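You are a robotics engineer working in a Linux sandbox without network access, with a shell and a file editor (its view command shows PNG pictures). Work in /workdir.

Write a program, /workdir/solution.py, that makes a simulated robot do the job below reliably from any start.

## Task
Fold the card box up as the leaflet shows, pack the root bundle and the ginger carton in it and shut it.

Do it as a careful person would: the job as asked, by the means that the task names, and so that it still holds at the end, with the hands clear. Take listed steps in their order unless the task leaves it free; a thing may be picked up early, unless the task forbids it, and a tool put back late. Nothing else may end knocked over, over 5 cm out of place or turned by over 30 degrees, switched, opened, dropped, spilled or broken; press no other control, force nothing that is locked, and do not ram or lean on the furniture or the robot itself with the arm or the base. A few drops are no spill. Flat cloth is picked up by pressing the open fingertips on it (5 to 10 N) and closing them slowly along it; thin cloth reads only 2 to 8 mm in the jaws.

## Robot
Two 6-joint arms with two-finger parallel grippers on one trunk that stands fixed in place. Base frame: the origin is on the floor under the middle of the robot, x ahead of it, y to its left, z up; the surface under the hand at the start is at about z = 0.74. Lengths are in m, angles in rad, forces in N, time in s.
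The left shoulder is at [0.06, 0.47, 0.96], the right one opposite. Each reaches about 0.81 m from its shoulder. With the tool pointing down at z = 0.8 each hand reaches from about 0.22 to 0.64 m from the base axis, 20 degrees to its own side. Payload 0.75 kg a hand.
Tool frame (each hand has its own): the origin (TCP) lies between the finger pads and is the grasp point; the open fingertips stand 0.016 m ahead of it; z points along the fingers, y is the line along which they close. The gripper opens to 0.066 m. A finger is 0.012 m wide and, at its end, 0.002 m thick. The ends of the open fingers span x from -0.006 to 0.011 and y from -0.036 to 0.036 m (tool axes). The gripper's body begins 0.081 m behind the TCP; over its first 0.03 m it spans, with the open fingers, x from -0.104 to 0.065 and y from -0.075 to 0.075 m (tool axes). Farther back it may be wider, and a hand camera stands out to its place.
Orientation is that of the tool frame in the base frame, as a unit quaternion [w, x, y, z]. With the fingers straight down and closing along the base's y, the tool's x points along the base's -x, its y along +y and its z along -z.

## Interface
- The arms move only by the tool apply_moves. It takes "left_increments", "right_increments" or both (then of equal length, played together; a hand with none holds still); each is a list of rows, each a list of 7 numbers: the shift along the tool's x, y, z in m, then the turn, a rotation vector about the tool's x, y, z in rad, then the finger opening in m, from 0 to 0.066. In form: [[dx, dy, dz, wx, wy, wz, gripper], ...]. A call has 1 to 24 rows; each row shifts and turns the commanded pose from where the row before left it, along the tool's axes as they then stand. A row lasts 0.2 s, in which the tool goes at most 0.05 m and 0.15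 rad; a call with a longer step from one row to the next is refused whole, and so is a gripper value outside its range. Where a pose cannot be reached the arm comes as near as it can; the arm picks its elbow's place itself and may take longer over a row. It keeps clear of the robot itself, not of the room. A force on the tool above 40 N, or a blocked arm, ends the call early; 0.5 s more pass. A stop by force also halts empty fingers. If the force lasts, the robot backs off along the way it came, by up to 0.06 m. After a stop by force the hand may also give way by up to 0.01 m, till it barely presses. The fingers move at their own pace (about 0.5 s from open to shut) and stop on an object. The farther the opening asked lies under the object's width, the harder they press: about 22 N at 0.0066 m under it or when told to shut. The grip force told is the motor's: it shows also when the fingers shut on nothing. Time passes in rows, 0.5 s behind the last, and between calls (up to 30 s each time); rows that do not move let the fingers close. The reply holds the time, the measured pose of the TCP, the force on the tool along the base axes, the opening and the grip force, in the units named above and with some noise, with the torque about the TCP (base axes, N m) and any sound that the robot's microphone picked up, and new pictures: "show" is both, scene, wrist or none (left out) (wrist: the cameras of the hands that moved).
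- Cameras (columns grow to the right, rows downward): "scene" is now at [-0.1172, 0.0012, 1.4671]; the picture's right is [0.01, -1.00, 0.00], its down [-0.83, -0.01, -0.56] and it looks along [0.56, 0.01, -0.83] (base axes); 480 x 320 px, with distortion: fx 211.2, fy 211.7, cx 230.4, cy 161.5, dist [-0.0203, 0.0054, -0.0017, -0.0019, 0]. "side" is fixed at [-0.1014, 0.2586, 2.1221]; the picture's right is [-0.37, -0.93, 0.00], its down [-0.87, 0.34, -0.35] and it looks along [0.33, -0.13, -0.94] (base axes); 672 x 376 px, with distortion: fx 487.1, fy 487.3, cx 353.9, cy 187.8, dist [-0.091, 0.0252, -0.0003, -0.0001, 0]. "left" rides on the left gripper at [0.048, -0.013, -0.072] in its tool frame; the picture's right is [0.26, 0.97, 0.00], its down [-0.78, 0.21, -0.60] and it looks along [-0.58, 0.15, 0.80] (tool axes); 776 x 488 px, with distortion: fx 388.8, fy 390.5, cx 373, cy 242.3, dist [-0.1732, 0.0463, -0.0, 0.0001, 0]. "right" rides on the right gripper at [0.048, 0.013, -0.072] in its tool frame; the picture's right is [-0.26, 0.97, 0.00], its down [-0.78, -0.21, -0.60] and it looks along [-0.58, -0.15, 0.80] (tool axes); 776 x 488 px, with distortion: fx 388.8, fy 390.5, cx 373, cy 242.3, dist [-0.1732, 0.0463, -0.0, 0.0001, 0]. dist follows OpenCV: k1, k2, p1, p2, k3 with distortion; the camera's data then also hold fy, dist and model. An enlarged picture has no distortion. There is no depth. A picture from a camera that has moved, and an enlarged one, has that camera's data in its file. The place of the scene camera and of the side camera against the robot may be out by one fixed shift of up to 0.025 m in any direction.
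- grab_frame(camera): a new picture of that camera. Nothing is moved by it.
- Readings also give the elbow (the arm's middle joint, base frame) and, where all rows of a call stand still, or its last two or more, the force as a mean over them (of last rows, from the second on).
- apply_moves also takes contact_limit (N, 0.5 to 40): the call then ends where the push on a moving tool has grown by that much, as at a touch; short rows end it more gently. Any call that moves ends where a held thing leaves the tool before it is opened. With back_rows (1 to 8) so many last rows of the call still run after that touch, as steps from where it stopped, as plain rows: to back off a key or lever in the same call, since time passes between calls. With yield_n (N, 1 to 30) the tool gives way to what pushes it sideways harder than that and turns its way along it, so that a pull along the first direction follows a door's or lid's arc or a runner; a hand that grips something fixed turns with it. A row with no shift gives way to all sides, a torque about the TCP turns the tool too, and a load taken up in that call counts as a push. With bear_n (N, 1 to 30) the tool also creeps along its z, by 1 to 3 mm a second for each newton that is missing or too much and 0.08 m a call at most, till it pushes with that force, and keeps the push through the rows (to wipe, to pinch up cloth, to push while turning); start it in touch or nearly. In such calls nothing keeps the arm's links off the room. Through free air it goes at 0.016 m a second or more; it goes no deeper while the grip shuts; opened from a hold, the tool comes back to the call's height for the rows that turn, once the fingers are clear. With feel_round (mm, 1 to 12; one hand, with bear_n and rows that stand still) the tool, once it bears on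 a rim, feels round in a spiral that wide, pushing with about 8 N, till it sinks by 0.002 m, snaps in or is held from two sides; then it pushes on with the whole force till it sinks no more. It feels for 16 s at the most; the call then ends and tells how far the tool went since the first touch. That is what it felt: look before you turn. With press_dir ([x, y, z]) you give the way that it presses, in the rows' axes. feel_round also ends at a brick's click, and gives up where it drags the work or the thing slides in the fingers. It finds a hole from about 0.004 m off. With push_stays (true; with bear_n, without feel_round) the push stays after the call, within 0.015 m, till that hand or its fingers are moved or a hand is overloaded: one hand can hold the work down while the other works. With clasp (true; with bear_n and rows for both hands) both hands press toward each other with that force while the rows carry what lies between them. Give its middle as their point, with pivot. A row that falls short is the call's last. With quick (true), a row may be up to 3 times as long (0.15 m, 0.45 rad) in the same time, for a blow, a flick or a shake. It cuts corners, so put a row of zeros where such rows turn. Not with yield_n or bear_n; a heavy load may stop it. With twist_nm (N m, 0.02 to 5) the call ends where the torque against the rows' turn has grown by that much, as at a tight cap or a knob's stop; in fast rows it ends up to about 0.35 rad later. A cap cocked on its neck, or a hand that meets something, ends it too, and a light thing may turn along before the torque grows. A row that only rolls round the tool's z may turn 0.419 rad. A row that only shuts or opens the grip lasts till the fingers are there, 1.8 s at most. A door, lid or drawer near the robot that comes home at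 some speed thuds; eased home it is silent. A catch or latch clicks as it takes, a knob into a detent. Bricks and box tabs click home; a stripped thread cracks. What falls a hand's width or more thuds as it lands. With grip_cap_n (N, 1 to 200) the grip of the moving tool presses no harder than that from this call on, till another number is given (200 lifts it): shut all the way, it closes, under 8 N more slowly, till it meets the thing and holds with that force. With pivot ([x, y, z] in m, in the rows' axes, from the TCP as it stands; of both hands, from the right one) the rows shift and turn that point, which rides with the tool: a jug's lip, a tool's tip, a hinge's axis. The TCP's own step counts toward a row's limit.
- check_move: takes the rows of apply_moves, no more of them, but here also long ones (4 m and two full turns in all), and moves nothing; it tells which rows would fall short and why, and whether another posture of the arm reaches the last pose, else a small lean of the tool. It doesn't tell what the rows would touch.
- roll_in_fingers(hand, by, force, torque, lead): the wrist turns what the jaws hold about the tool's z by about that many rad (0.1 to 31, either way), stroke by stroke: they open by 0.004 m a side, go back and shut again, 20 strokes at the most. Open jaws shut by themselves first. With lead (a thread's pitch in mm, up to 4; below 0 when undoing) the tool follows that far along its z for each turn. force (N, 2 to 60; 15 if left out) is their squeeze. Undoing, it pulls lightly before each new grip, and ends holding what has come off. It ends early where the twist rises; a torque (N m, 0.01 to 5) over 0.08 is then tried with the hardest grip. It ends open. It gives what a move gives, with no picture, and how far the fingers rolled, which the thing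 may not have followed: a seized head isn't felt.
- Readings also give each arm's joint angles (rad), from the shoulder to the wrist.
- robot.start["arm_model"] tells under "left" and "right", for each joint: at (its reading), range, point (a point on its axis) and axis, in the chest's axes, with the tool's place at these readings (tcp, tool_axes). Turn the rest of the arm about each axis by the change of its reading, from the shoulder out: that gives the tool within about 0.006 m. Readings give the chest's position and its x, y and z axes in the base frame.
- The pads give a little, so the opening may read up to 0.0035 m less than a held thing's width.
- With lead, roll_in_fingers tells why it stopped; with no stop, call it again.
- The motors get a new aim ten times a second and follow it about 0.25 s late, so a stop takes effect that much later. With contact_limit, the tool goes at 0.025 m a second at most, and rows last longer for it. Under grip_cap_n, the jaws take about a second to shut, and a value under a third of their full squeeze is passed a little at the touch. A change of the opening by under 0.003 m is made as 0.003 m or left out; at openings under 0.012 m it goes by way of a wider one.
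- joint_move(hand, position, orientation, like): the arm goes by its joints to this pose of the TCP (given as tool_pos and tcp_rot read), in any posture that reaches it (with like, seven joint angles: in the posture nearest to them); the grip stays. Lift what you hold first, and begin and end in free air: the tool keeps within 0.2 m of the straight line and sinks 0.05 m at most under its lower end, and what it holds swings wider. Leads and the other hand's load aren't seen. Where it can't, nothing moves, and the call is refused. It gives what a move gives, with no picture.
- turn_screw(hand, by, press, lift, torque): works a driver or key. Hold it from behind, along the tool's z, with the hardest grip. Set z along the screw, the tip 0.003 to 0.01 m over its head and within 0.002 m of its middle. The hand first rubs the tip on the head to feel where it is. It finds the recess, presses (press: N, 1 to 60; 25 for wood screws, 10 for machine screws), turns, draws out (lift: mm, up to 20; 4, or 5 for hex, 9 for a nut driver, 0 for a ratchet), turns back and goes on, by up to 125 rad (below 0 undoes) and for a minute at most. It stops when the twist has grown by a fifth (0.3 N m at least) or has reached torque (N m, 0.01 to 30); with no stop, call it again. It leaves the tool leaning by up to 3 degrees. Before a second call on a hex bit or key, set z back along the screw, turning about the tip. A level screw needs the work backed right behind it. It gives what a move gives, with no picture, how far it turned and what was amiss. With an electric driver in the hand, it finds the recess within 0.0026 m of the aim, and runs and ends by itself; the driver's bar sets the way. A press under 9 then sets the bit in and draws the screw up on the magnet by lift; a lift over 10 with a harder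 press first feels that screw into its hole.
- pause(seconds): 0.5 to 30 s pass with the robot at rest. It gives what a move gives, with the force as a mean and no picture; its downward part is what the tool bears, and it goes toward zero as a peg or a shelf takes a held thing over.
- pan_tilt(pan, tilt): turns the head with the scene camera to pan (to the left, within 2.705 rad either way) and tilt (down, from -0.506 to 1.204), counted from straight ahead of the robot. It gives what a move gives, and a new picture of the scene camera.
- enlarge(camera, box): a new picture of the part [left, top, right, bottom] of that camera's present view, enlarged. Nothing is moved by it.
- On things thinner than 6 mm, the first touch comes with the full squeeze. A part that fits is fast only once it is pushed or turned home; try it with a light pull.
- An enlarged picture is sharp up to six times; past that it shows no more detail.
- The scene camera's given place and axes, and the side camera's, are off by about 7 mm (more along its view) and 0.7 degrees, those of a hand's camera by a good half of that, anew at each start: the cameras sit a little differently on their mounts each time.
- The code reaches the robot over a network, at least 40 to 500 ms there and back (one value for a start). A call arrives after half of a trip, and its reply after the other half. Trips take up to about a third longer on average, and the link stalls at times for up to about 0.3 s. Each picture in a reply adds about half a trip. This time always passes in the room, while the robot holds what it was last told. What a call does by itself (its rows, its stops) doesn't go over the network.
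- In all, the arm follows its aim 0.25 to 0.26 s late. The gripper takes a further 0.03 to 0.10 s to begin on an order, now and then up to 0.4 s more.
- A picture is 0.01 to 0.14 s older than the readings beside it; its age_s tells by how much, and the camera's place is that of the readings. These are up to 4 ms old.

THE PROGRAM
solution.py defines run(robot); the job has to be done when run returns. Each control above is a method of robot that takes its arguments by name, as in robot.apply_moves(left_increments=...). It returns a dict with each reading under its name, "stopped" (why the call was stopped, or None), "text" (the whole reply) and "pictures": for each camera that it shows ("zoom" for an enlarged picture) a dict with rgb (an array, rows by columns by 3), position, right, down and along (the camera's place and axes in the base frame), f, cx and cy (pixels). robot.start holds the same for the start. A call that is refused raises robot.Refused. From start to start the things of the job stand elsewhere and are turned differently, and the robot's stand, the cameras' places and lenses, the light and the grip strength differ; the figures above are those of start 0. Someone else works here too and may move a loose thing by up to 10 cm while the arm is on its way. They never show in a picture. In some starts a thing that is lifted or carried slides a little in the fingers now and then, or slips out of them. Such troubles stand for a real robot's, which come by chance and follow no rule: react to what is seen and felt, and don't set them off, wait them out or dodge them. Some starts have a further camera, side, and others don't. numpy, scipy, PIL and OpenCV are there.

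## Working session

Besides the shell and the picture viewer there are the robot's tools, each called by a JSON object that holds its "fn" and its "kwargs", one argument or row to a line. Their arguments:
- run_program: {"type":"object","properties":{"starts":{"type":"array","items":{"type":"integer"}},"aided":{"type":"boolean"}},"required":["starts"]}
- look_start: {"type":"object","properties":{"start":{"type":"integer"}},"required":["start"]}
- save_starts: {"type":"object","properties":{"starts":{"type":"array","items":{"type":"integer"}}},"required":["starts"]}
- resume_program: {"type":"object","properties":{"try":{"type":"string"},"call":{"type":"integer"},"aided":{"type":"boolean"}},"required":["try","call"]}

Start 0 reads:
time_s: 0.0
left_tool_pos: [0.331, 0.1272, 1.0027]
left_tcp_rot: [-0.003, 0.0, 1.0, 0.005]
left_ft_force: [0.5, -0.7, 0.1]
left_ft_torque: [-0.04, -0.06, 0.01]
left_gripper_width: 0.0659
left_gripper_force: 0.1
left_joint angles: [0.902, 0.283, 0.0, 1.386, 0.0, 1.485, 0.902]
left_elbow: [0.1469, 0.36, 1.2318]
right_tool_pos: [0.3197, -0.1525, 1.0582]
right_tcp_rot: [-0.004, -0.001, 1.0, -0.003]
right_ft_force: [0.6, 0.4, 0.2]
right_ft_torque: [-0.02, 0.02, -0.02]
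right_gripper_width: 0.0659
right_gripper_force: 0.0
right_joint angles: [0.885, 0.182, 0.0, 1.344, 0.002, 1.627, 0.881]
right_elbow: [0.1311, -0.3829, 1.2439]
chest position: [-0.0001, -0.0, 0.9601]
chest axes: [[1.0, 0.0, 0.0], [0.0, 1.0, 0.0], [0.0, 0.0, 1.0]]
head pan, tilt: [0.014, 0.976]
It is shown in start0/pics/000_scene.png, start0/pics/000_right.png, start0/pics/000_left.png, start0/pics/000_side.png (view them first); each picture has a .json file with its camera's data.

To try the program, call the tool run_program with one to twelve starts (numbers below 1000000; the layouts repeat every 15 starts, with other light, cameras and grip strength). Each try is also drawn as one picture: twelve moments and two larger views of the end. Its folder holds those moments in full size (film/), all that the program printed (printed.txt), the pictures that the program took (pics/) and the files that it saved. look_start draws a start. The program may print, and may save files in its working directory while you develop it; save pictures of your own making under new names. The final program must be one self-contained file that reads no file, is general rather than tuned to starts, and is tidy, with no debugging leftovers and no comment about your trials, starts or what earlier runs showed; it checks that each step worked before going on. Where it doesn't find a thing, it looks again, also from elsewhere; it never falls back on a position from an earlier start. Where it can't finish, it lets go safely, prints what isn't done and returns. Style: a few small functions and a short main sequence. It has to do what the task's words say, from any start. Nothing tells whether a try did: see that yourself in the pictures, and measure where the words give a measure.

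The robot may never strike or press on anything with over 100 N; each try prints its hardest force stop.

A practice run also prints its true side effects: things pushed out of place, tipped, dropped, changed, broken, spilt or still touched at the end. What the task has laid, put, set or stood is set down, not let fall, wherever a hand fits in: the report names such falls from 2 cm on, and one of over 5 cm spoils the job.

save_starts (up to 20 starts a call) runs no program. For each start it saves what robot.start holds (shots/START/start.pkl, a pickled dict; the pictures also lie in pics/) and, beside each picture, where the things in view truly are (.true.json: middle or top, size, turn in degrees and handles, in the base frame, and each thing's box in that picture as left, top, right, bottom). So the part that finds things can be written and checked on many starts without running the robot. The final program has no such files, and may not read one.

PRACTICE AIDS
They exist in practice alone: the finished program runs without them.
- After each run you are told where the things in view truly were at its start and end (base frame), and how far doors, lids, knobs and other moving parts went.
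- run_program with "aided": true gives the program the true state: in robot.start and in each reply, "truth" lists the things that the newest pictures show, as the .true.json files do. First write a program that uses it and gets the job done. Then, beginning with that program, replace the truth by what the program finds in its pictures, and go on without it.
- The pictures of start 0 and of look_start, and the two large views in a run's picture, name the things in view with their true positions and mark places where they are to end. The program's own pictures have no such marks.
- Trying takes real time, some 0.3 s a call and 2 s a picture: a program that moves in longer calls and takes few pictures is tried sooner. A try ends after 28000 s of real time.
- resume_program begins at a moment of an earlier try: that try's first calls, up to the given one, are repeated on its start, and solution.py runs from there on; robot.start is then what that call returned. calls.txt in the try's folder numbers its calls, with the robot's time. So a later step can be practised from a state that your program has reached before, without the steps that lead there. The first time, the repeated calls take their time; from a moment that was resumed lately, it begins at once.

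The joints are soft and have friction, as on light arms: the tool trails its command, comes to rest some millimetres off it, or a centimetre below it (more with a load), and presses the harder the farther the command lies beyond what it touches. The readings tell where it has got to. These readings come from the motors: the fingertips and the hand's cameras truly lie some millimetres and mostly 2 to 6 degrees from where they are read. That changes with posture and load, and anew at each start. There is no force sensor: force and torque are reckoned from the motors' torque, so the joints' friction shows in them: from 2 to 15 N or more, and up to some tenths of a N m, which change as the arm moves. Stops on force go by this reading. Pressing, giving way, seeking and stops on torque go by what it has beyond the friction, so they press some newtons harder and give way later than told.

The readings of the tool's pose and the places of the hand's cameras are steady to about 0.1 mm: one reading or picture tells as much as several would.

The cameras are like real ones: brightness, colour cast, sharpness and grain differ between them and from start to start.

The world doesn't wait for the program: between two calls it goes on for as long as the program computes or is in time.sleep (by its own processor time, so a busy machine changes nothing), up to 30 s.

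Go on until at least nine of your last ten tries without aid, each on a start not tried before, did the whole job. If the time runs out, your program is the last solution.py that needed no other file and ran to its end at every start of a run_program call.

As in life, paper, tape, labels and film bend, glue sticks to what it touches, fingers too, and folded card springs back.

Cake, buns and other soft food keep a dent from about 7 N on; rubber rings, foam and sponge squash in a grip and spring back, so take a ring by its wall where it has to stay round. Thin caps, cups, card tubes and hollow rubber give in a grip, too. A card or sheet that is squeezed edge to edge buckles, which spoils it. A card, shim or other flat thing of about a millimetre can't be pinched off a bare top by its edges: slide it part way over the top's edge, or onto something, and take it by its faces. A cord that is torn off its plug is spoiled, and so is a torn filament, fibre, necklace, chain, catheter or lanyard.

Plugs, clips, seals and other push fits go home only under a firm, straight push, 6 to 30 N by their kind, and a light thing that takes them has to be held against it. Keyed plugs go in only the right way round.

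```bash
cd /workdir; ls -laR . | head -50; cat start0/pics/*.json; nproc; free -g; python3 -c "import numpy, scipy, cv2, PIL; print(numpy.__version__, scipy.__version__, cv2.__version__)"
```

```text
.:
total 16
drwxr-xr-x  4 agent agent 4096 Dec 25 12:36 .
drwxr-xr-x 22 root  root  4096 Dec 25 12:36 ..
drwxr-xr-x  2 agent agent 4096 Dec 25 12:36 pics
drwxr-xr-x  3 agent agent 4096 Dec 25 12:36 start0

./pics:
total 8
drwxr-xr-x 2 agent agent 4096 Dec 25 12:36 .
drwxr-xr-x 4 agent agent 4096 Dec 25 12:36 ..

./start0:
total 12
drwxr-xr-x 3 agent agent 4096 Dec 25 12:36 .
drwxr-xr-x 4 agent agent 4096 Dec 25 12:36 ..
drwxr-xr-x 2 agent agent 4096 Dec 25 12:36 pics

./start0/pics:
total 1692
drwxr-xr-x 2 agent agent   4096 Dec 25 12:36 .
drwxr-xr-x 3 agent agent   4096 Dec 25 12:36 ..
-rw-r--r-- 1 agent agent    274 Jan  1  1970 000_left.json
-rw-r--r-- 1 agent agent 464829 Jan  1  1970 000_left.png
-rw-r--r-- 1 agent agent    277 Jan  1  1970 000_right.json
-rw-r--r-- 1 agent agent 574766 Jan  1  1970 000_right.png
-rw-r--r-- 1 agent agent    278 Jan  1  1970 000_scene.json
-rw-r--r-- 1 agent agent 265547 Jan  1  1970 000_scene.png
-rw-r--r-- 1 agent agent    277 Jan  1  1970 000_side.json
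-rw-r--r-- 1 agent agent 396712 Jan  1  1970 000_side.png
{"position": [0.2835, 0.1139, 1.0757], "right": [-0.2566, 0.9664, 0.0118], "down": [0.7785, 0.1995, 0.5951], "along": [0.5727, 0.1618, -0.8036], "f": 388.8, "cx": 373.0, "cy": 242.3, "fy": 390.5, "dist": [-0.1732, 0.0463, -0.0, 0.0001, 0], "model": "radial", "age_s": 0.124}{"position": [0.2714, -0.1395, 1.1297], "right": [0.2539, 0.9672, -0.0066], "down": [0.7803, -0.2008, 0.5923], "along": [0.5716, -0.1556, -0.8057], "f": 388.8, "cx": 373.0, "cy": 242.3, "fy": 390.5, "dist": [-0.1732, 0.0463, -0.0, 0.0001, 0], "model": "radial", "age_s": 0.103}{"position": [-0.1172, 0.0012, 1.4671], "right": [0.0138, -0.9999, 0.0], "down": [-0.8279, -0.0115, -0.5608], "along": [0.5607, 0.0078, -0.828], "f": 211.2, "cx": 230.4, "cy": 161.5, "fy": 211.7, "dist": [-0.0203, 0.0054, -0.0017, -0.0019, 0], "model": "radial", "age_s": 0.128}{"position": [-0.1014, 0.2586, 2.1221], "right": [-0.3683, -0.9297, 0.0], "down": [-0.871, 0.345, -0.3497], "along": [0.3251, -0.1288, -0.9369], "f": 487.1, "cx": 353.9, "cy": 187.8, "fy": 487.3, "dist": [-0.091, 0.0252, -0.0003, -0.0001, 0], "model": "radial", "age_s": 0.128}2
               total        used        free      shared  buff/cache   available
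Mem:               3           0           3           0           0           3
Swap:              0           0           0
2.3.5 1.16.1 4.12.0
```

View /workdir/start0/pics/000_scene.png

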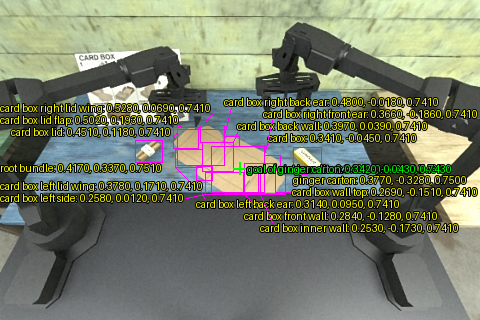

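View /workdir/start0/pics/000_side.png

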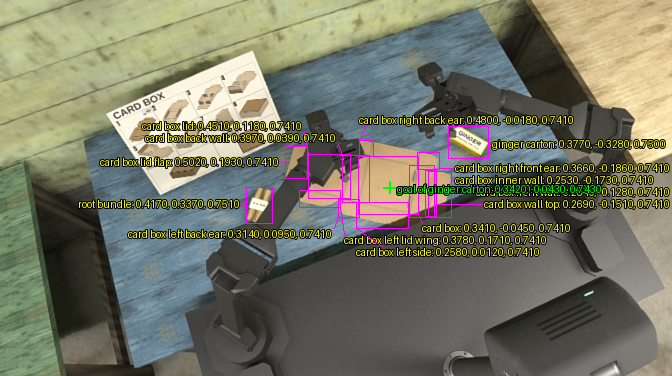

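View /workdir/start0/pics/000_left.png

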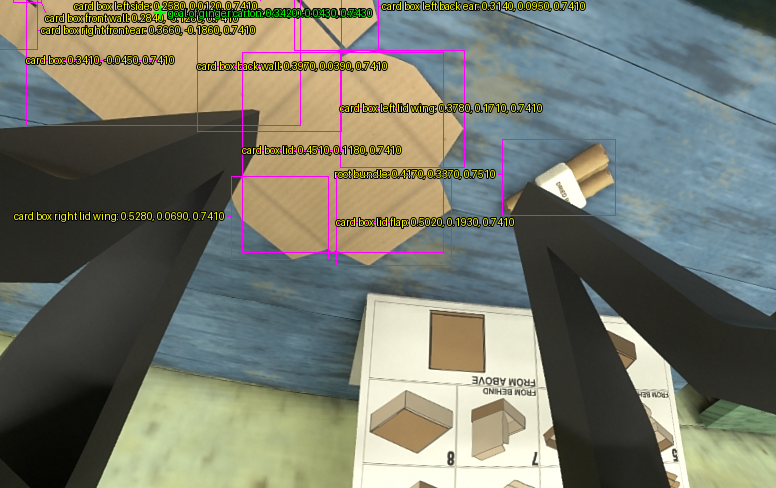

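View /workdir/start0/pics/000_right.png

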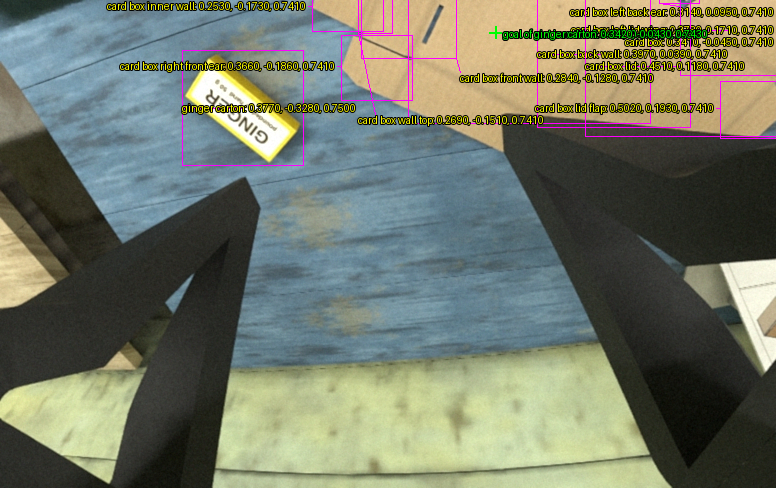

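{"fn": "save_starts", "kwargs": {
  "starts": [0,1,2,3,4,5,6,7,8,9,10,11,12,13,14]
}}

```text
shots/0: start.pkl, pics/000_scene.true.json, pics/000_right.true.json, pics/000_left.true.json, pics/000_side.true.json
shots/1: start.pkl, pics/000_scene.true.json, pics/000_right.true.json, pics/000_left.true.json, pics/000_side.true.json
shots/2: start.pkl, pics/000_scene.true.json, pics/000_right.true.json, pics/000_left.true.json, pics/000_side.true.json
shots/3: start.pkl, pics/000_scene.true.json, pics/000_right.true.json, pics/000_left.true.json, pics/000_side.true.json
shots/4: start.pkl, pics/000_scene.true.json, pics/000_right.true.json, pics/000_left.true.json, pics/000_side.true.json
shots/5: start.pkl, pics/000_scene.true.json, pics/000_right.true.json, pics/000_left.true.json, pics/000_side.true.json
shots/6: start.pkl, pics/000_scene.true.json, pics/000_right.true.json, pics/000_left.true.json, pics/000_side.true.json
shots/7: start.pkl, pics/000_scene.true.json, pics/000_right.true.json, pics/000_left.true.json, pics/000_side.true.json
shots/8: start.pkl, pics/000_scene.true.json, pics/000_right.true.json, pics/000_left.true.json, pics/000_side.true.json
shots/9: start.pkl, pics/000_scene.true.json, pics/000_right.true.json, pics/000_left.true.json, pics/000_side.true.json
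shots/10: start.pkl, pics/000_scene.true.json, pics/000_right.true.json, pics/000_left.true.json, pics/000_side.true.json
shots/11: start.pkl, pics/000_scene.true.json, pics/000_right.true.json, pics/000_left.true.json, pics/000_side.true.json
shots/12: start.pkl, pics/000_scene.true.json, pics/000_right.true.json, pics/000_left.true.json, pics/000_side.true.json
shots/13: start.pkl, pics/000_scene.true.json, pics/000_right.true.json, pics/000_left.true.json, pics/000_side.true.json
shots/14: start.pkl, pics/000_scene.true.json, pics/000_right.true.json, pics/000_left.true.json, pics/000_side.true.json
```

```bash
cd /workdir; ls shots/0 shots/0/pics; cat shots/0/pics/000_scene.true.json; echo; python3 -c "
import pickle
d=pickle.load(open('shots/0/start.pkl','rb'))
for k,v in d.items():
    if k=='pictures':
        for c,p in v.items():
            print(c,{kk:(vv if kk!='rgb' else vv.shape) for kk,vv in p.items()})
    else: print(k,repr(v))
"
```

```text
shots/0:
pics
start.pkl

shots/0/pics:
000_left.json
000_left.png
000_left.true.json
000_right.json
000_right.png
000_right.true.json
000_scene.json
000_scene.png
000_scene.true.json
000_side.json
000_side.png
000_side.true.json
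{"time_s": 0.0, "things": [{"name": "card box", "centre": [0.341, -0.045, 0.741], "size": [0.153, 0.153, 0.003], "yaw": -34.0, "tilt": 0, "foot_top_z": [0.74, 0.743], "box": [211, 146, 264, 192]}, {"name": "root bundle", "centre": [0.417, 0.337, 0.751], "size": [0.11, 0.05, 0.022], "yaw": -37.0, "tilt": 0, "foot_top_z": [0.74, 0.761], "box": [135, 140, 162, 162]}, {"name": "card box inside", "top": [0.342, -0.043, 0.743], "size": [0.126, 0.116], "yaw": -34.0}, {"name": "ginger carton", "centre": [0.377, -0.328, 0.75], "size": [0.11, 0.05, 0.021], "yaw": -145.0, "tilt": 0, "foot_top_z": [0.74, 0.761], "box": [293, 147, 321, 173]}, {"name": "card box left back ear", "centre": [0.314, 0.095, 0.741], "handles": [[0.334, 0.106, 0.741]], "moves": "turns", "axis": [0.83, -0.56, 0.0], "pivot": [0.298, 0.073, 0.741], "now": 0.0, "shut_open": [90.0, 0.0], "box": [196, 166, 212, 180]}, {"name": "card box left lid wing", "centre": [0.378, 0.171, 0.741], "handles": [[0.373, 0.188, 0.741]], "moves": "turns", "axis": [0.56, 0.83, 0.0], "pivot": [0.392, 0.158, 0.741], "now": 0.0, "shut_open": [90.0, 0.0], "box": [175, 149, 202, 167]}, {"name": "card box back wall", "centre": [0.397, 0.039, 0.741], "moves": "turns", "axis": [0.83, -0.56, 0.0], "pivot": [0.384, 0.019, 0.741], "now": -0.0, "shut_open": [90.0, 0.0], "box": [202, 142, 233, 171]}, {"name": "card box lid", "centre": [0.451, 0.118, 0.741], "moves": "turns", "axis": [0.83, -0.56, 0.0], "pivot": [0.411, 0.058, 0.741], "now": 0.0, "shut_open": [90.0, 0.0], "box": [177, 129, 224, 165]}, {"name": "card box left side", "centre": [0.258, 0.012, 0.741], "moves": "turns", "axis": [0.56, 0.83, 0.0], "pivot": [0.277, -0.002, 0.741], "now": -0.0, "shut_open": [90.0, 0.0], "box": [205, 172, 243, 194]}, {"name": "card box lid flap", "centre":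 [0.502, 0.193, 0.741], "handles": [[0.509, 0.203, 0.741]], "moves": "turns", "axis": [0.83, -0.56, 0.0], "pivot": [0.491, 0.177, 0.741], "now": 0.0, "shut_open": [90.0, 0.0], "box": [173, 127, 198, 148]}, {"name": "card box front wall", "centre": [0.284, -0.128, 0.741], "moves": "turns", "axis": [-0.83, 0.56, 0.0], "pivot": [0.298, -0.108, 0.741], "now": -0.0, "shut_open": [90.0, 0.0], "box": [244, 163, 275, 194]}, {"name": "card box right front ear", "centre": [0.366, -0.186, 0.741], "handles": [[0.35, -0.202, 0.741]], "moves": "turns", "axis": [-0.83, 0.56, 0.0], "pivot": [0.383, -0.162, 0.741], "now": -0.0, "shut_open": [90.0, 0.0], "box": [264, 155, 280, 169]}, {"name": "card box wall top", "centre": [0.269, -0.151, 0.741], "moves": "turns", "axis": [-0.83, 0.56, 0.0], "pivot": [0.271, -0.148, 0.741], "now": -0.0, "shut_open": [90.0, 0.0], "box": [258, 169, 275, 194]}, {"name": "card box inner wall", "centre": [0.253, -0.173, 0.741], "handles": [[0.245, -0.186, 0.741]], "moves": "turns", "axis": [-0.83, 0.56, 0.0], "pivot": [0.267, -0.153, 0.741], "now": 0.0, "shut_open": [90.0, 0.0], "box": [260, 170, 285, 194]}, {"name": "card box right lid wing", "centre": [0.528, 0.069, 0.741], "handles": [[0.545, 0.071, 0.741]], "moves": "turns", "axis": [-0.56, -0.83, 0.0], "pivot": [0.511, 0.077, 0.741], "now": 0.0, "shut_open": [90.0, 0.0], "box": [200, 125, 224, 142]}, {"name": "card box right back ear", "centre": [0.48, -0.018, 0.741], "handles": [[0.488, 0.001, 0.741]], "moves": "turns", "axis": [0.83, -0.56, 0.0], "pivot": [0.466, -0.041, 0.741], "now": 0.0, "shut_open": [90.0, 0.0], "box": [224, 136, 239, 146]}]}
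stopped None
text 'time_s: 0.0\nleft_tool_pos: [0.331, 0.1272, 1.0027]\nleft_tcp_rot: [-0.003, 0.0, 1.0, 0.005]\nleft_ft_force: [0.5, -0.7, 0.1]\nleft_ft_torque: [-0.04, -0.06, 0.01]\nleft_gripper_width: 0.0659\nleft_gripper_force: 0.1\nleft_joint angles: [0.902, 0.283, 0.0, 1.386, 0.0, 1.485, 0.902]\nleft_elbow: [0.1469, 0.36, 1.2318]\nright_tool_pos: [0.3197, -0.1525, 1.0582]\nright_tcp_rot: [-0.004, -0.001, 1.0, -0.003]\nright_ft_force: [0.6, 0.4, 0.2]\nright_ft_torque: [-0.02, 0.02, -0.02]\nright_gripper_width: 0.0659\nright_gripper_force: 0.0\nright_joint angles: [0.885, 0.182, 0.0, 1.344, 0.002, 1.627, 0.881]\nright_elbow: [0.1311, -0.3829, 1.2439]\nchest position: [-0.0001, -0.0, 0.9601]\nchest axes: [[1.0, 0.0, 0.0], [0.0, 1.0, 0.0], [0.0, 0.0, 1.0]]\nhead pan, tilt: [0.014, 0.976]'
time_s 0.0
left_tool_pos [0.331, 0.1272, 1.0027]
left_tcp_rot [-0.003, 0.0, 1.0, 0.005]
left_ft_force [0.5, -0.7, 0.1]
left_ft_torque [-0.04, -0.06, 0.01]
left_gripper_width 0.0659
left_gripper_force 0.1
left_joint angles [0.902, 0.283, 0.0, 1.386, 0.0, 1.485, 0.902]
left_elbow [0.1469, 0.36, 1.2318]
right_tool_pos [0.3197, -0.1525, 1.0582]
right_tcp_rot [-0.004, -0.001, 1.0, -0.003]
right_ft_force [0.6, 0.4, 0.2]
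right_ft_torque [-0.02, 0.02, -0.02]
right_gripper_width 0.0659
right_gripper_force 0.0
right_joint angles [0.885, 0.182, 0.0, 1.344, 0.002, 1.627, 0.881]
right_elbow [0.1311, -0.3829, 1.2439]
chest position [-0.0001, -0.0, 0.9601]
chest axes [[1.0, 0.0, 0.0], [0.0, 1.0, 0.0], [0.0, 0.0, 1.0]]
head pan, tilt [0.014, 0.976]
scene {'position': array([-1.1720e-01,  1.2000e-03,  1.4671e+00]), 'right': array([ 0.0138, -0.9999,  0.    ]), 'down': array([-0.8279, -0.0115, -0.5608]), 'along': array([ 0.5607,  0.0078, -0.828 ]), 'f': 211.2, 'cx': 230.4, 'cy': 161.5, 'fy': 211.7, 'dist': array([-0.0203,  0.0054, -0.0017, -0.0019,  0.    ]), 'model': 'radial', 'age_s': 0.128, 'rgb': (320, 480, 3)}
right {'position': array([ 0.2714, -0.1395,  1.1297]), 'right': array([ 0.2539,  0.9672, -0.0066]), 'down': array([ 0.7803, -0.2008,  0.5923]), 'along': array([ 0.5716, -0.1556, -0.8057]), 'f': 388.8, 'cx': 373.0, 'cy': 242.3, 'fy': 390.5, 'dist': array([-1.732e-01,  4.630e-02, -0.000e+00,  1.000e-04,  0.000e+00]), 'model': 'radial', 'age_s': 0.103, 'rgb': (488, 776, 3)}
left {'position': array([0.2835, 0.1139, 1.0757]), 'right': array([-0.2566,  0.9664,  0.0118]), 'down': array([0.7785, 0.1995, 0.5951]), 'along': array([ 0.5727,  0.1618, -0.8036]), 'f': 388.8, 'cx': 373.0, 'cy': 242.3, 'fy': 390.5, 'dist': array([-1.732e-01,  4.630e-02, -0.000e+00,  1.000e-04,  0.000e+00]), 'model': 'radial', 'age_s': 0.124, 'rgb': (488, 776, 3)}
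side {'position': array([-0.1014,  0.2586,  2.1221]), 'right': array([-0.3683, -0.9297,  0.    ]), 'down': array([-0.871 ,  0.345 , -0.3497]), 'along': array([ 0.3251, -0.1288, -0.9369]), 'f': 487.1, 'cx': 353.9, 'cy': 187.8, 'fy': 487.3, 'dist': array([-0.091 ,  0.0252, -0.0003, -0.0001,  0.    ]), 'model': 'radial', 'age_s': 0.128, 'rgb': (376, 672, 3)}
arm_model {'left': {'at': [0.90234, 0.28239, 0.0, 1.38527, -0.0007, 1.4858, 0.90199], 'range': [[-3.05433, 3.05433], [-1.81514, 1.22173], [0.0, 0.0], [0.03491, 3.10669], [-3.05433, 3.05433], [-1.8326, 2.19911], [-3.05433, 3.05433]], 'point': [[0.06, 0.47, -0.048], [0.06, 0.47, 0.0], [0.06, 0.47, 0.0], [0.1473, 0.3595, 0.2715], [0.2706, 0.2033, 0.2522], [0.3323, 0.1252, 0.2425], [0.3316, 0.1262, 0.1378]], 'axis': [[0.0, 0.0, -1.0], [0.7848, 0.6198, 0.0], [0.0, 0.0, 0.0], [0.7848, 0.6198, 0.0], [-0.6169, 0.7811, 0.0967], [0.7848, 0.6198, 0.0007], [0.0068, -0.0097, 0.9999]], 'slides': [False, False, False, False, False, False, False], 'tcp': [0.331, 0.1271, 0.0428], 'tool_axes': [[-1.0, -0.0004, 0.006], [-0.0004, 1.0, 0.0097], [-0.0061, 0.0097, -0.9999]]}, 'right': {'at': [0.88436, 0.18117, 0.0, 1.3439, 0.00244, 1.62665, 0.88174], 'range': [[-3.05433, 3.05433], [-1.81514, 1.22173], [0.0, 0.0], [0.03491, 3.10669], [-3.05433, 3.05433], [-1.8326, 2.19911], [-3.05433, 3.05433]], 'point': [[0.06, -0.47, -0.0481], [0.06, -0.47, 0.0], [0.06, -0.47, 0.0], [0.1314, -0.3829, 0.2844], [0.258, -0.2283, 0.2935], [0.3213, -0.1511, 0.2981], [0.3205, -0.1517, 0.1933]], 'axis': [[0.0, 0.0, 1.0], [-0.7735, 0.6338, 0.0], [0.0, 0.0, 0.0], [-0.7735, 0.6338, 0.0], [0.6332, 0.7727, 0.0457], [-0.7735, 0.6337, 0.0024], [-0.0083, -0.0064, -0.9999]], 'slides': [False, False, False, False, False, False, False], 'tcp': [0.3197, -0.1524, 0.0983], 'tool_axes':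 [[-1.0, -0.0019, 0.0075], [-0.0019, 1.0, -0.0063], [-0.0075, -0.0064, -1.0]]}}
```

```bash
cd /workdir; cat > /tmp/m.py <<'E'
import pickle, numpy as np, cv2
ims=[]
for s in range(15):
    d=pickle.load(open(f'shots/{s}/start.pkl','rb'))
    im=d['pictures']['scene']['rgb'].copy()
    cv2.putText(im,str(s),(5,20),0,0.7,(255,0,0),2)
    ims.append(cv2.resize(im,(480,320)))
    print(s,{c:(p['rgb'].shape,np.round(p['position'],3).tolist(),p['f']) for c,p in d['pictures'].items()}, d['left_tool_pos'],d['right_tool_pos'],d['chest position'])
ims.append(np.zeros_like(ims[0]))
M=np.vstack([np.hstack(ims[i*4:i*4+4]) for i in range(4)])
cv2.imwrite('/tmp/scenes.png',M[:,:,::-1])
E
python3 /tmp/m.py
python3 - <<'E'
import json,glob
for s in range(15):
    T={}
    for f in glob.glob(f'/workdir/shots/{s}/pics/*.true.json'):
        for t in json.load(open(f))['things']:
            T[t['name']]=t
    print(s, [(n,t.get('centre',t.get('top')),t['size'],t['yaw']) for n,t in T.items() if 'size' in t])
E
```

```text
0 {'scene': ((320, 480, 3), [-0.117, 0.001, 1.467], 211.2), 'right': ((488, 776, 3), [0.271, -0.14, 1.13], 388.8), 'left': ((488, 776, 3), [0.284, 0.114, 1.076], 388.8), 'side': ((376, 672, 3), [-0.101, 0.259, 2.122], 487.1)} [0.331, 0.1272, 1.0027] [0.3197, -0.1525, 1.0582] [-0.0001, -0.0, 0.9601]
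1 {'scene': ((320, 480, 3), [-0.128, 0.001, 1.458], 207.3), 'right': ((488, 776, 3), [0.326, -0.364, 1.077], 388.8), 'left': ((488, 776, 3), [0.304, 0.027, 1.059], 388.8), 'side': ((376, 672, 3), [-0.014, -0.003, 1.812], 473.2)} [0.3511, 0.0407, 0.9866] [0.3735, -0.377, 1.005] [-0.0001, -0.0001, 0.9599]
2 {'scene': ((320, 480, 3), [-0.109, 0.004, 1.476], 229.3), 'right': ((488, 776, 3), [0.28, -0.12, 1.079], 388.8), 'left': ((488, 776, 3), [0.276, 0.13, 1.072], 388.8), 'side': ((376, 672, 3), [0.06, 0.134, 2.148], 487.1)} [0.3238, 0.143, 0.9994] [0.3277, -0.1336, 1.0074] [-0.0001, 0.0001, 0.96]
3 {'scene': ((320, 480, 3), [-0.126, 0.0, 1.459], 251.7), 'right': ((488, 776, 3), [0.332, -0.163, 1.057], 388.8), 'left': ((488, 776, 3), [0.284, 0.109, 1.097], 388.8), 'side': ((376, 672, 3), [0.07, 0.022, 1.78], 407.1)} [0.3327, 0.1225, 1.0246] [0.3787, -0.1763, 0.9853] [0.0, 0.0, 0.9599]
4 {'scene': ((320, 480, 3), [-0.104, -0.009, 1.484], 253.8), 'right': ((488, 776, 3), [0.37, -0.241, 1.076], 388.8), 'left': ((488, 776, 3), [0.346, 0.126, 1.047], 388.8), 'side': ((376, 672, 3), [0.184, -0.158, 1.801], 293.8)} [0.3941, 0.1388, 0.9746] [0.4177, -0.2541, 1.0048] [-0.0001, -0.0, 0.96]
5 {'scene': ((320, 480, 3), [-0.104, 0.01, 1.483], 239.2), 'right': ((488, 776, 3), [0.239, -0.027, 1.118], 388.8), 'left': ((488, 776, 3), [0.337, 0.351, 1.111], 388.8), 'side': ((376, 672, 3), [0.531, 0.191, 1.888], 478.4)} [0.3842, 0.3637, 1.0379] [0.2874, -0.04, 1.0458] [0.0001, -0.0001, 0.9599]
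6 {'scene': ((320, 480, 3), [-0.117, 0.005, 1.467], 264.0), 'right': ((488, 776, 3), [0.301, -0.048, 1.062], 388.8), 'left': ((488, 776, 3), [0.409, 0.328, 1.099], 388.8), 'side': ((376, 672, 3), [0.539, -0.017, 1.815], 390.9)} [0.4567, 0.3411, 1.0262] [0.3481, -0.0615, 0.9901] [-0.0001, 0.0, 0.9599]
7 {'scene': ((320, 480, 3), [-0.136, -0.013, 1.452], 208.1), 'right': ((488, 776, 3), [0.236, -0.045, 1.142], 388.8), 'left': ((488, 776, 3), [0.331, 0.164, 1.074], 388.8), 'side': ((376, 672, 3), [0.478, -0.015, 1.853], 465.9)} [0.3789, 0.1767, 1.0011] [0.284, -0.0589, 1.0702] [-0.0001, -0.0001, 0.9599]
8 {'scene': ((320, 480, 3), [-0.124, -0.007, 1.461], 204.0), 'right': ((488, 776, 3), [0.264, -0.157, 1.128], 388.8), 'left': ((488, 776, 3), [0.231, 0.064, 1.13], 388.8), 'side': ((376, 672, 3), [0.374, -0.19, 1.887], 311.2)} [0.2794, 0.078, 1.0567] [0.3109, -0.1702, 1.0567] [-0.0001, -0.0001, 0.9599]
9 {'scene': ((320, 480, 3), [-0.115, -0.011, 1.47], 262.3), 'right': ((488, 776, 3), [0.313, -0.29, 1.09], 388.8), 'left': ((488, 776, 3), [0.237, 0.041, 1.136], 388.8), 'side': ((376, 672, 3), [0.022, -0.074, 1.793], 432.0)} [0.2849, 0.0548, 1.0628] [0.3601, -0.3023, 1.0182] [0.0001, -0.0001, 0.9599]
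10 {'scene': ((320, 480, 3), [-0.106, -0.024, 1.484], 193.0), 'right': ((488, 776, 3), [0.33, -0.218, 1.133], 388.8), 'left': ((488, 776, 3), [0.292, 0.084, 1.045], 388.8), 'side': ((376, 672, 3), [-0.061, 0.001, 2.194], 487.1)} [0.3403, 0.0978, 0.9724] [0.3773, -0.2313, 1.0612] [0.0001, 0.0001, 0.96]
11 {'scene': ((320, 480, 3), [-0.108, 0.013, 1.479], 244.5), 'right': ((488, 776, 3), [0.347, -0.124, 1.04], 388.8), 'left': ((488, 776, 3), [0.267, 0.15, 1.136], 388.8), 'side': ((376, 672, 3), [0.568, -0.023, 1.835], 366.6)} [0.3145, 0.1642, 1.0636] [0.3949, -0.1374, 0.9687] [0.0002, 0.0001, 0.9599]
12 {'scene': ((320, 480, 3), [-0.137, 0.011, 1.451], 244.8), 'right': ((488, 776, 3), [0.261, -0.16, 1.141], 388.8), 'left': ((488, 776, 3), [0.326, 0.175, 1.062], 388.8), 'side': ((376, 672, 3), [0.548, 0.14, 1.835], 457.5)} [0.3732, 0.1883, 0.9896] [0.309, -0.1729, 1.0692] [0.0, -0.0001, 0.9602]
13 {'scene': ((320, 480, 3), [-0.119, 0.007, 1.465], 242.2), 'right': ((488, 776, 3), [0.242, 0.004, 1.144], 388.8), 'left': ((488, 776, 3), [0.4, 0.304, 1.054], 388.8), 'side': ((376, 672, 3), [-0.148, 0.293, 2.061], 487.1)} [0.448, 0.3175, 0.9812] [0.2901, -0.0086, 1.0722] [0.0001, -0.0003, 0.9599]
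14 {'scene': ((320, 480, 3), [-0.13, -0.004, 1.456], 236.6), 'right': ((488, 776, 3), [0.284, -0.109, 1.092], 388.8), 'left': ((488, 776, 3), [0.426, 0.284, 1.052], 388.8), 'side': ((376, 672, 3), [0.008, -0.167, 1.78], 487.1)} [0.4735, 0.2973, 0.9791] [0.3321, -0.1225, 1.0202] [0.0002, 0.0, 0.9601]
0 [('card box', [0.341, -0.045, 0.741], [0.153, 0.153, 0.003], -34.0), ('root bundle', [0.417, 0.337, 0.751], [0.11, 0.05, 0.022], -37.0), ('card box inside', [0.342, -0.043, 0.743], [0.126, 0.116], -34.0), ('ginger carton', [0.377, -0.328, 0.75], [0.11, 0.05, 0.021], -145.0)]
1 [('card box', [0.344, -0.172, 0.741], [0.153, 0.153, 0.003], -18.0), ('root bundle', [0.353, 0.226, 0.751], [0.11, 0.05, 0.022], -121.0), ('card box inside', [0.345, -0.171, 0.743], [0.126, 0.116], -18.0), ('ginger carton', [0.346, -0.404, 0.75], [0.11, 0.05, 0.021], 20.0)]
2 [('card box', [0.499, 0.013, 0.741], [0.153, 0.153, 0.003], 9.0), ('root bundle', [0.47, 0.422, 0.751], [0.11, 0.05, 0.022], -89.0), ('card box inside', [0.499, 0.015, 0.743], [0.126, 0.116], 9.0), ('ginger carton', [0.331, -0.305, 0.75], [0.11, 0.05, 0.021], 144.0)]
3 [('card box', [0.312, -0.005, 0.741], [0.153, 0.153, 0.003], -72.0), ('root bundle', [0.394, 0.244, 0.751], [0.11, 0.05, 0.022], -130.0), ('card box inside', [0.313, -0.005, 0.743], [0.126, 0.116], -72.0), ('ginger carton', [0.518, -0.225, 0.75], [0.11, 0.05, 0.021], 176.0)]
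4 [('card box', [0.39, -0.046, 0.741], [0.153, 0.153, 0.003], 149.0), ('root bundle', [0.448, 0.329, 0.751], [0.11, 0.05, 0.022], -25.0), ('card box inside', [0.39, -0.047, 0.743], [0.126, 0.116], 149.0), ('ginger carton', [0.389, -0.373, 0.75], [0.11, 0.05, 0.021], 39.0)]
5 [('card box', [0.347, 0.075, 0.741], [0.153, 0.153, 0.003], -6.0), ('root bundle', [0.424, 0.53, 0.751], [0.11, 0.05, 0.022], -148.0), ('card box inside', [0.348, 0.076, 0.743], [0.126, 0.116], -6.0), ('ginger carton', [0.361, -0.216, 0.75], [0.11, 0.05, 0.021], -127.0)]
6 [('card box', [0.327, 0.07, 0.741], [0.153, 0.153, 0.003], -150.0), ('root bundle', [0.342, 0.496, 0.751], [0.11, 0.05, 0.022], -3.0), ('card box inside', [0.328, 0.068, 0.743], [0.126, 0.116], -150.0), ('ginger carton', [0.462, -0.283, 0.75], [0.11, 0.05, 0.021], 165.0), ('box leaflet', [0.643, 0.408, 0.873], [0.42, 0.193, 0.265], -93.0)]
7 [('card box', [0.378, 0.09, 0.741], [0.153, 0.153, 0.003], -145.0), ('root bundle', [0.434, 0.338, 0.751], [0.11, 0.05, 0.022], 115.0), ('card box inside', [0.379, 0.088, 0.743], [0.126, 0.116], -145.0), ('ginger carton', [0.38, -0.385, 0.75], [0.11, 0.05, 0.021], 174.0)]
8 [('card box', [0.403, 0.006, 0.741], [0.153, 0.153, 0.003], -164.0), ('root bundle', [0.356, 0.323, 0.751], [0.11, 0.05, 0.022], -51.0), ('card box inside', [0.403, 0.004, 0.743], [0.126, 0.116], -164.0), ('ginger carton', [0.389, -0.432, 0.75], [0.11, 0.05, 0.021], 77.0)]
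9 [('card box', [0.373, -0.105, 0.741], [0.153, 0.153, 0.003], -125.0), ('root bundle', [0.403, 0.124, 0.751], [0.11, 0.05, 0.022], 165.0), ('card box inside', [0.375, -0.106, 0.743], [0.126, 0.116], -125.0), ('ginger carton', [0.374, -0.375, 0.75], [0.11, 0.05, 0.021], -88.0)]
10 [('card box', [0.457, -0.029, 0.741], [0.153, 0.153, 0.003], -163.0), ('root bundle', [0.342, 0.324, 0.751], [0.11, 0.05, 0.022], 21.0), ('card box inside', [0.457, -0.031, 0.743], [0.126, 0.116], -163.0), ('ginger carton', [0.592, -0.373, 0.75], [0.11, 0.05, 0.021], 58.0)]
11 [('card box', [0.377, 0.064, 0.741], [0.153, 0.153, 0.003], 26.0), ('root bundle', [0.38, 0.434, 0.751], [0.11, 0.05, 0.022], -105.0), ('card box inside', [0.376, 0.066, 0.743], [0.126, 0.116], 26.0), ('ginger carton', [0.513, -0.336, 0.75], [0.11, 0.05, 0.021], -149.0)]
12 [('card box', [0.343, -0.003, 0.741], [0.153, 0.153, 0.003], -110.0), ('root bundle', [0.362, 0.239, 0.751], [0.11, 0.05, 0.022], -68.0), ('card box inside', [0.344, -0.003, 0.743], [0.126, 0.116], -110.0), ('ginger carton', [0.372, -0.256, 0.75], [0.11, 0.05, 0.021], -83.0)]
13 [('card box', [0.285, 0.094, 0.741], [0.153, 0.153, 0.003], -97.0), ('root bundle', [0.488, 0.332, 0.751], [0.11, 0.05, 0.022], 52.0), ('card box inside', [0.287, 0.093, 0.743], [0.126, 0.116], -97.0), ('ginger carton', [0.369, -0.083, 0.75], [0.11, 0.05, 0.021], -7.0), ('box leaflet', [0.706, 0.438, 0.873], [0.42, 0.193, 0.265], -90.0)]
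14 [('card box', [0.401, 0.038, 0.741], [0.153, 0.153, 0.003], 8.0), ('root bundle', [0.316, 0.432, 0.751], [0.11, 0.05, 0.022], -160.0), ('card box inside', [0.401, 0.039, 0.743], [0.126, 0.116], 8.0), ('ginger carton', [0.449, -0.339, 0.75], [0.11, 0.05, 0.021], -29.0), ('box leaflet', [0.6, 0.38, 0.873], [0.42, 0.193, 0.265], -81.0)]
```

View /tmp/scenes.png

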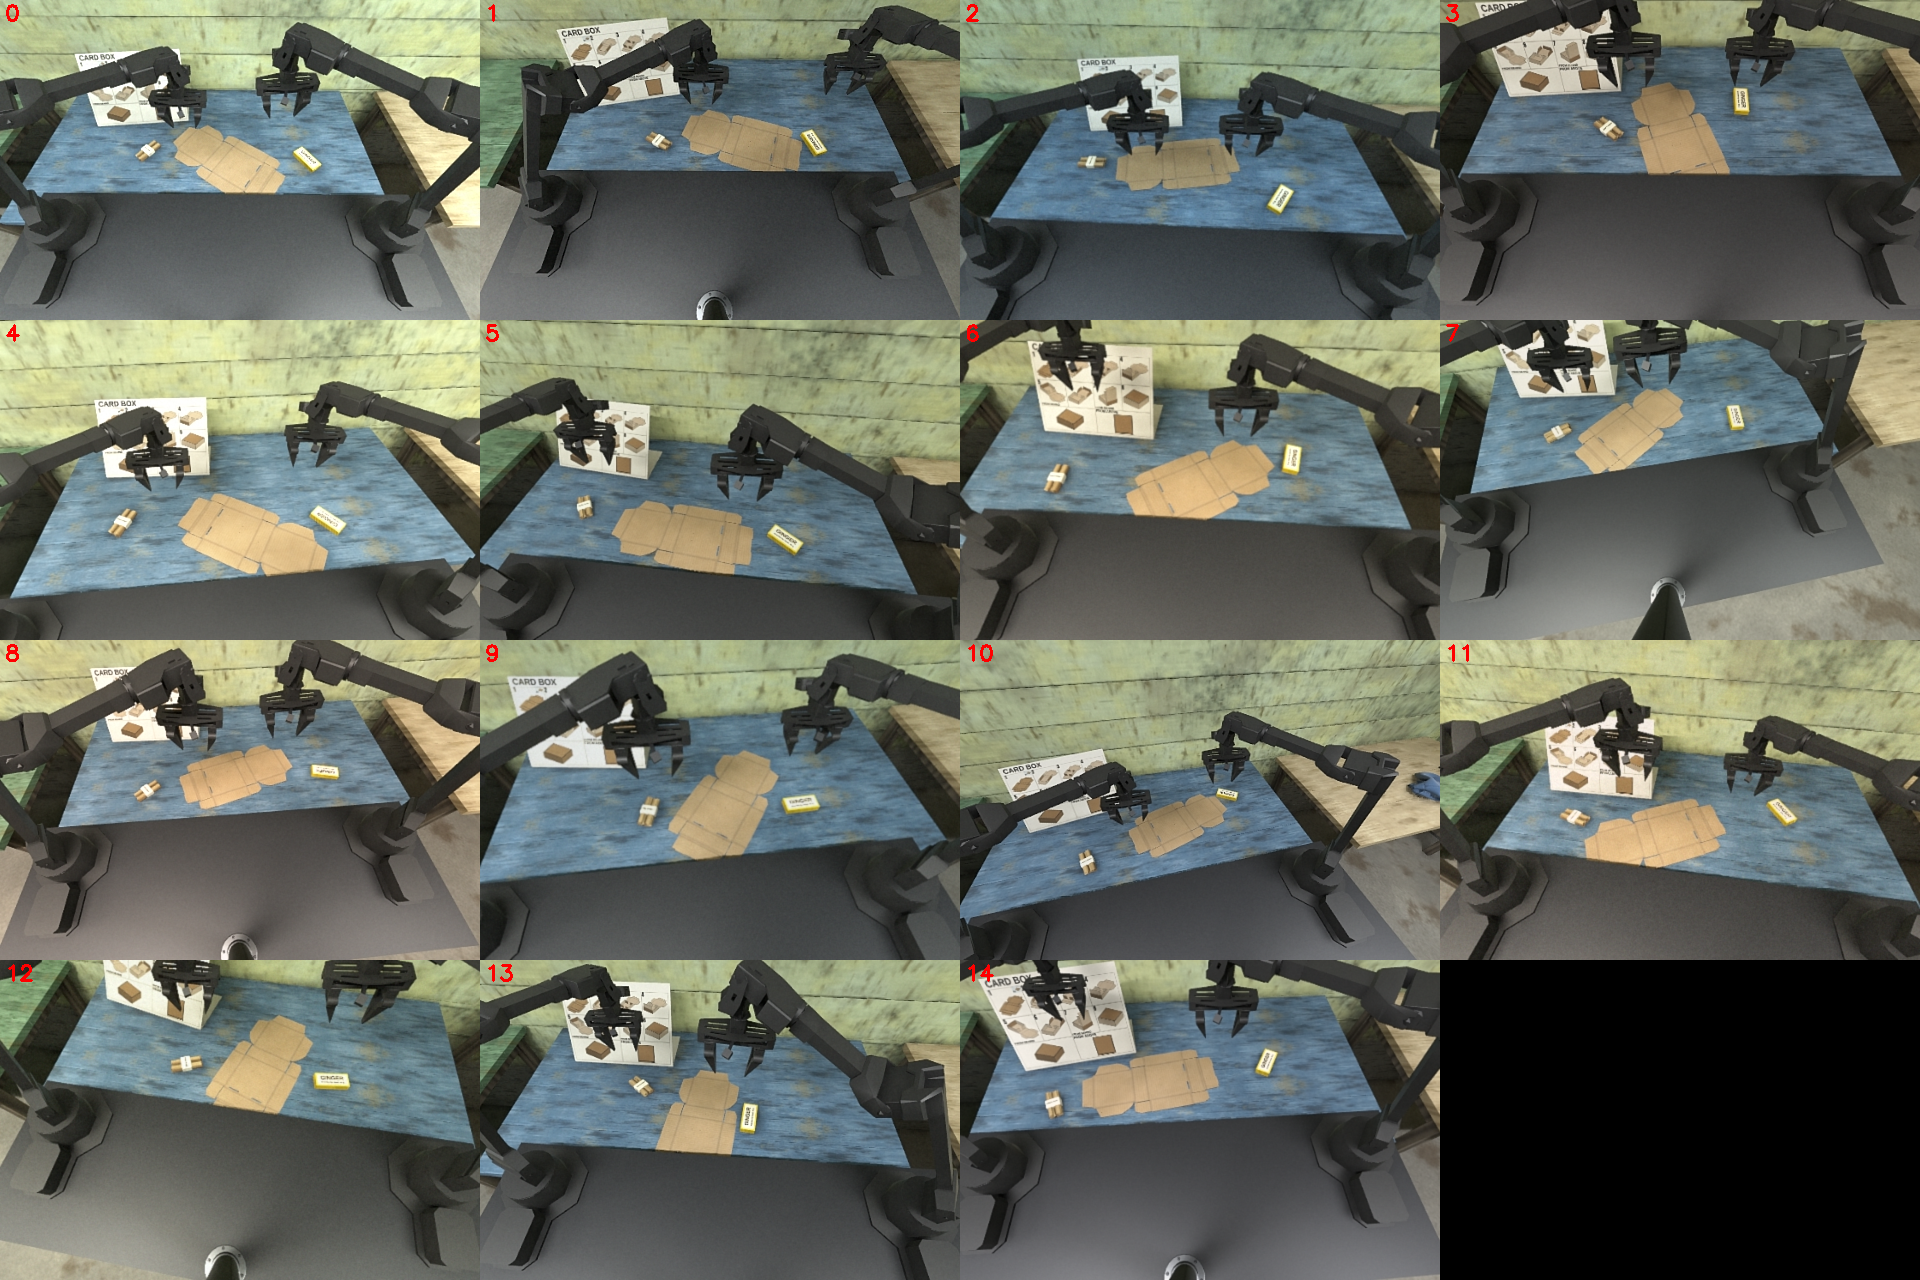

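```bash
cd /workdir; cat > solution.py <<'E'
import numpy as np, cv2
def save(n,p): cv2.imwrite(n+'.png',p['rgb'][:,:,::-1])
def run(robot):
    r=robot.start
    print(r.get('truth'))
    r=robot.joint_move(hand='left',position=[0.2,0.62,1.0],orientation=[0,0,1,0])
    print(r['text'])
    r=robot.joint_move(hand='right',position=[0.2,-0.62,1.0],orientation=[0,0,1,0])
    print(r['text'])
    r=robot.pan_tilt(pan=0.4,tilt=0.7)
    print(r['text'])
    p=r['pictures']['scene']
    def proj(P):
        d=np.array(P)-p['position']; return p['cx']+p['f']*d@p['right']/(d@p['along']),p['cy']+p['f']*d@p['down']/(d@p['along'])
    u,v=proj([0.6,0.38,0.873])
    r=robot.enlarge(camera='scene',box=[int(u-70),int(v-55),int(u+70),int(v+55)])
    print(r['text'])
    for dx in (-1,1):
        for dy in (-1,1):
            r=robot.enlarge(camera='scene',box=[int(u+dx*28-40),int(v+dy*20-28),int(u+dx*28+40),int(v+dy*20+28)])
    r=robot.pan_tilt(pan=0.0,tilt=0.95)
    p=r['pictures']['scene']
    u,v=proj([0.39,0.10,0.74])
    r=robot.enlarge(camera='scene',box=[int(u-80),int(v-50),int(u+80),int(v+50)])
    print(r['pictures']['zoom'].keys(), r['pictures']['zoom']['rgb'].shape)
    r=robot.grab_frame(camera='side')
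E
```

```text
(no output)
```

{"fn": "run_program", "kwargs": {
  "starts": [14],
  "aided": true
}}

```text
start 14: the program ran to its end; ended at 9 s after 11 calls; force stops 0; side effects: none; picture: runs/002_start14/film.png
truly, at the start (base frame, m): card box middle [0.401, 0.038, 0.741], turned 8.0 degrees; root bundle middle [0.316, 0.432, 0.751], turned -160.0 degrees; card box inside top [0.401, 0.039, 0.743], turned 8.0 degrees; ginger carton middle [0.449, -0.339, 0.75], turned -29.0 degrees; box leaflet middle [0.6, 0.38, 0.873], turned -81.0 degrees; card box right lid wing middle [0.462, 0.248, 0.741], turned to 0.0 degrees (shut 90.0, open 0.0); card box lid flap middle [0.361, 0.322, 0.741], turned to 0.0 degrees (shut 90.0, open 0.0); card box lid middle [0.374, 0.232, 0.741], turned to 0.0 degrees (shut 90.0, open 0.0); card box right back ear middle [0.487, 0.151, 0.741], turned to 0.0 degrees (shut 90.0, open 0.0); card box left front ear middle [0.316, -0.078, 0.741], turned to -0.0 degrees (shut 90.0, open 0.0); card box inner wall middle [0.423, -0.116, 0.741], turned to 0.0 degrees (shut 90.0, open 0.0); card box wall top middle [0.419, -0.089, 0.741], turned to -0.0 degrees (shut 90.0, open 0.0); card box front wall middle [0.416, -0.062, 0.741], turned to -0.0 degrees (shut 90.0, open 0.0); card box back wall middle [0.387, 0.137, 0.741], turned to -0.0 degrees (shut 90.0, open 0.0); card box left lid wing middle [0.284, 0.222, 0.741], turned to 0.0 degrees (shut 90.0, open 0.0); card box left side middle [0.302, 0.023, 0.741], turned to -0.0 degrees (shut 90.0, open 0.0)
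truly, at the end (base frame, m): card box middle [0.401, 0.038, 0.741], turned 8.0 degrees; root bundle middle [0.316, 0.432, 0.751], turned -160.0 degrees; card box inside top [0.401, 0.039, 0.743], turned 8.0 degrees; ginger carton middle [0.449, -0.339, 0.75], turned -29.0 degrees; card box lid flap middle [0.361, 0.322, 0.741], turned to 0.0 degrees (shut 90.0, open 0.0)
truly, parts that move: card box right lid wing turns from 90 (shut) to 0 (open) degrees: 0 at the start, 0 to 0 on the way, 0 at the end; card box lid flap turns from 90 (shut) to 0 (open) degrees: 0 at the start, 0 to 0 on the way, 0 at the end; card box lid turns from 90 (shut) to 0 (open) degrees: 0 at the start, 0 to 0 on the way, 0 at the end; card box right back ear turns from 90 (shut) to 0 (open) degrees: 0 at the start, 0 to 0 on the way, 0 at the end; card box left front ear turns from 90 (shut) to 0 (open) degrees: -0 at the start, -0 to -0 on the way, -0 at the end; card box inner wall turns from 90 (shut) to 0 (open) degrees: 0 at the start, 0 to 0 on the way, 0 at the end; card box wall top turns from 90 (shut) to 0 (open) degrees: -0 at the start, -0 to -0 on the way, -0 at the end; card box front wall turns from 90 (shut) to 0 (open) degrees: -0 at the start, -0 to -0 on the way, -0 at the end
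741], 'now': -0.0, 'shut_open': [90.0, 0.0]}]
time_s: 2.1
left_tool_pos: [0.2017, 0.6202, 0.9966]
left_tcp_rot: [-0.006, -0.002, 1.0, -0.007]
left_ft_force: [8.4, 8.2, 4.8]
left_ft_torque: [-0.29, 0.19, 0.08]
left_gripper_width: 0.0659
left_gripper_force: 0.0
left_joint angles: [-0.815, -0.475, 0.0, 2.239, 0.002, 1.396, -0.813]
left_elbow: [0.0018, 0.409, 1.2539]
right_tool_pos: [0.3319, -0.1224, 1.0203]
right_tcp_rot: [-0.004, -0.001, 1.0, -0.005]
right_ft_force: [-1.0, -1.9, -2.0]
right_ft_torque: [0.15, -0.25, -0.04]
right_gripper_width: 0.0659
right_gripper_force: 0.2
right_joint angles: [0.906, 0.295, 0.0, 1.309, 0.002, 1.552, 0.904]
right_elbow: [0.1489, -0.3569, 1.23]
chest position: [0.0002, 0.0, 0.9601]
chest axes: [[1.0, 0.0001, 0.0], [-0.0001, 1.0, 0.0], [0.0, 0.0, 1.0]]
head pan, tilt: [-0.056, 1.107]
time_s: 4.9
left_tool_pos: [0.2011, 0.6197, 0.9961]
left_tcp_rot: [-0.006, -0.002, 1.0, -0.008]
left_ft_force: [9.0, 8.0, 4.1]
left_ft_torque: [-0.22, 0.19, 0.03]
left_gripper_width: 0.0659
left_gripper_force: 0.1
left_joint angles: [-0.817, -0.476, 0.0, 2.243, 0.002, 1.396, -0.813]
left_elbow: [0.0021, 0.408, 1.254]
right_tool_pos: [0.2015, -0.6198, 0.9962]
right_tcp_rot: [-0.006, 0.001, 1.0, 0.007]
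right_ft_force: [8.5, -7.1, 4.8]
right_ft_torque: [0.29, 0.14, -0.11]
right_gripper_width: 0.0659
right_gripper_force: 0.0
right_joint angles: [-0.815, -0.476, 0.0, 2.241, 0.0, 1.396, -0.815]
right_elbow: [0.0021, -0.4079, 1.2541]
chest position: [0.0002, 0.0, 0.9601]
chest axes: [[1.0, 0.0, 0.0], [0.0, 1.0, 0.0], [0.0, 0.0, 1.0]]
head pan, tilt: [-0.056, 1.107]
time_s: 6.2
left_tool_pos: [0.201, 0.6196, 0.996]
left_tcp_rot: [-0.006, -0.003, 1.0, -0.008]
left_ft_force: [6.6, 7.0, 2.9]
left_ft_torque: [-0.24, 0.17, 0.02]
left_gripper_width: 0.0659
left_gripper_force: 0.1
left_joint angles: [-0.817, -0.476, 0.0, 2.243, 0.002, 1.395, -0.813]
left_elbow: [0.0021, 0.408, 1.254]
right_tool_pos: [0.201, -0.6195, 0.9958]
right_tcp_rot: [-0.006, 0.001, 1.0, 0.007]
right_ft_force: [8.4, -6.9, 4.3]
right_ft_torque: [0.32, 0.12, -0.05]
right_gripper_width: 0.0659
right_gripper_force: 0.1
right_joint angles: [-0.817, -0.478, 0.0, 2.243, 0.0, 1.396, -0.815]
right_elbow: [0.0021, -0.4079, 1.2541]
chest position: [0.0002, 0.0, 0.9601]
chest axes: [[1.0, 0.0, 0.0], [0.0, 1.0, 0.0], [0.0, 0.0, 1.0]]
head pan, tilt: [0.398, 0.7]
2.91 times; it has an f, cx and cy of its own
dict_keys(['position', 'right', 'down', 'along', 'f', 'cx', 'cy', 'age_s', 'rgb']) (320, 480, 3)
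```

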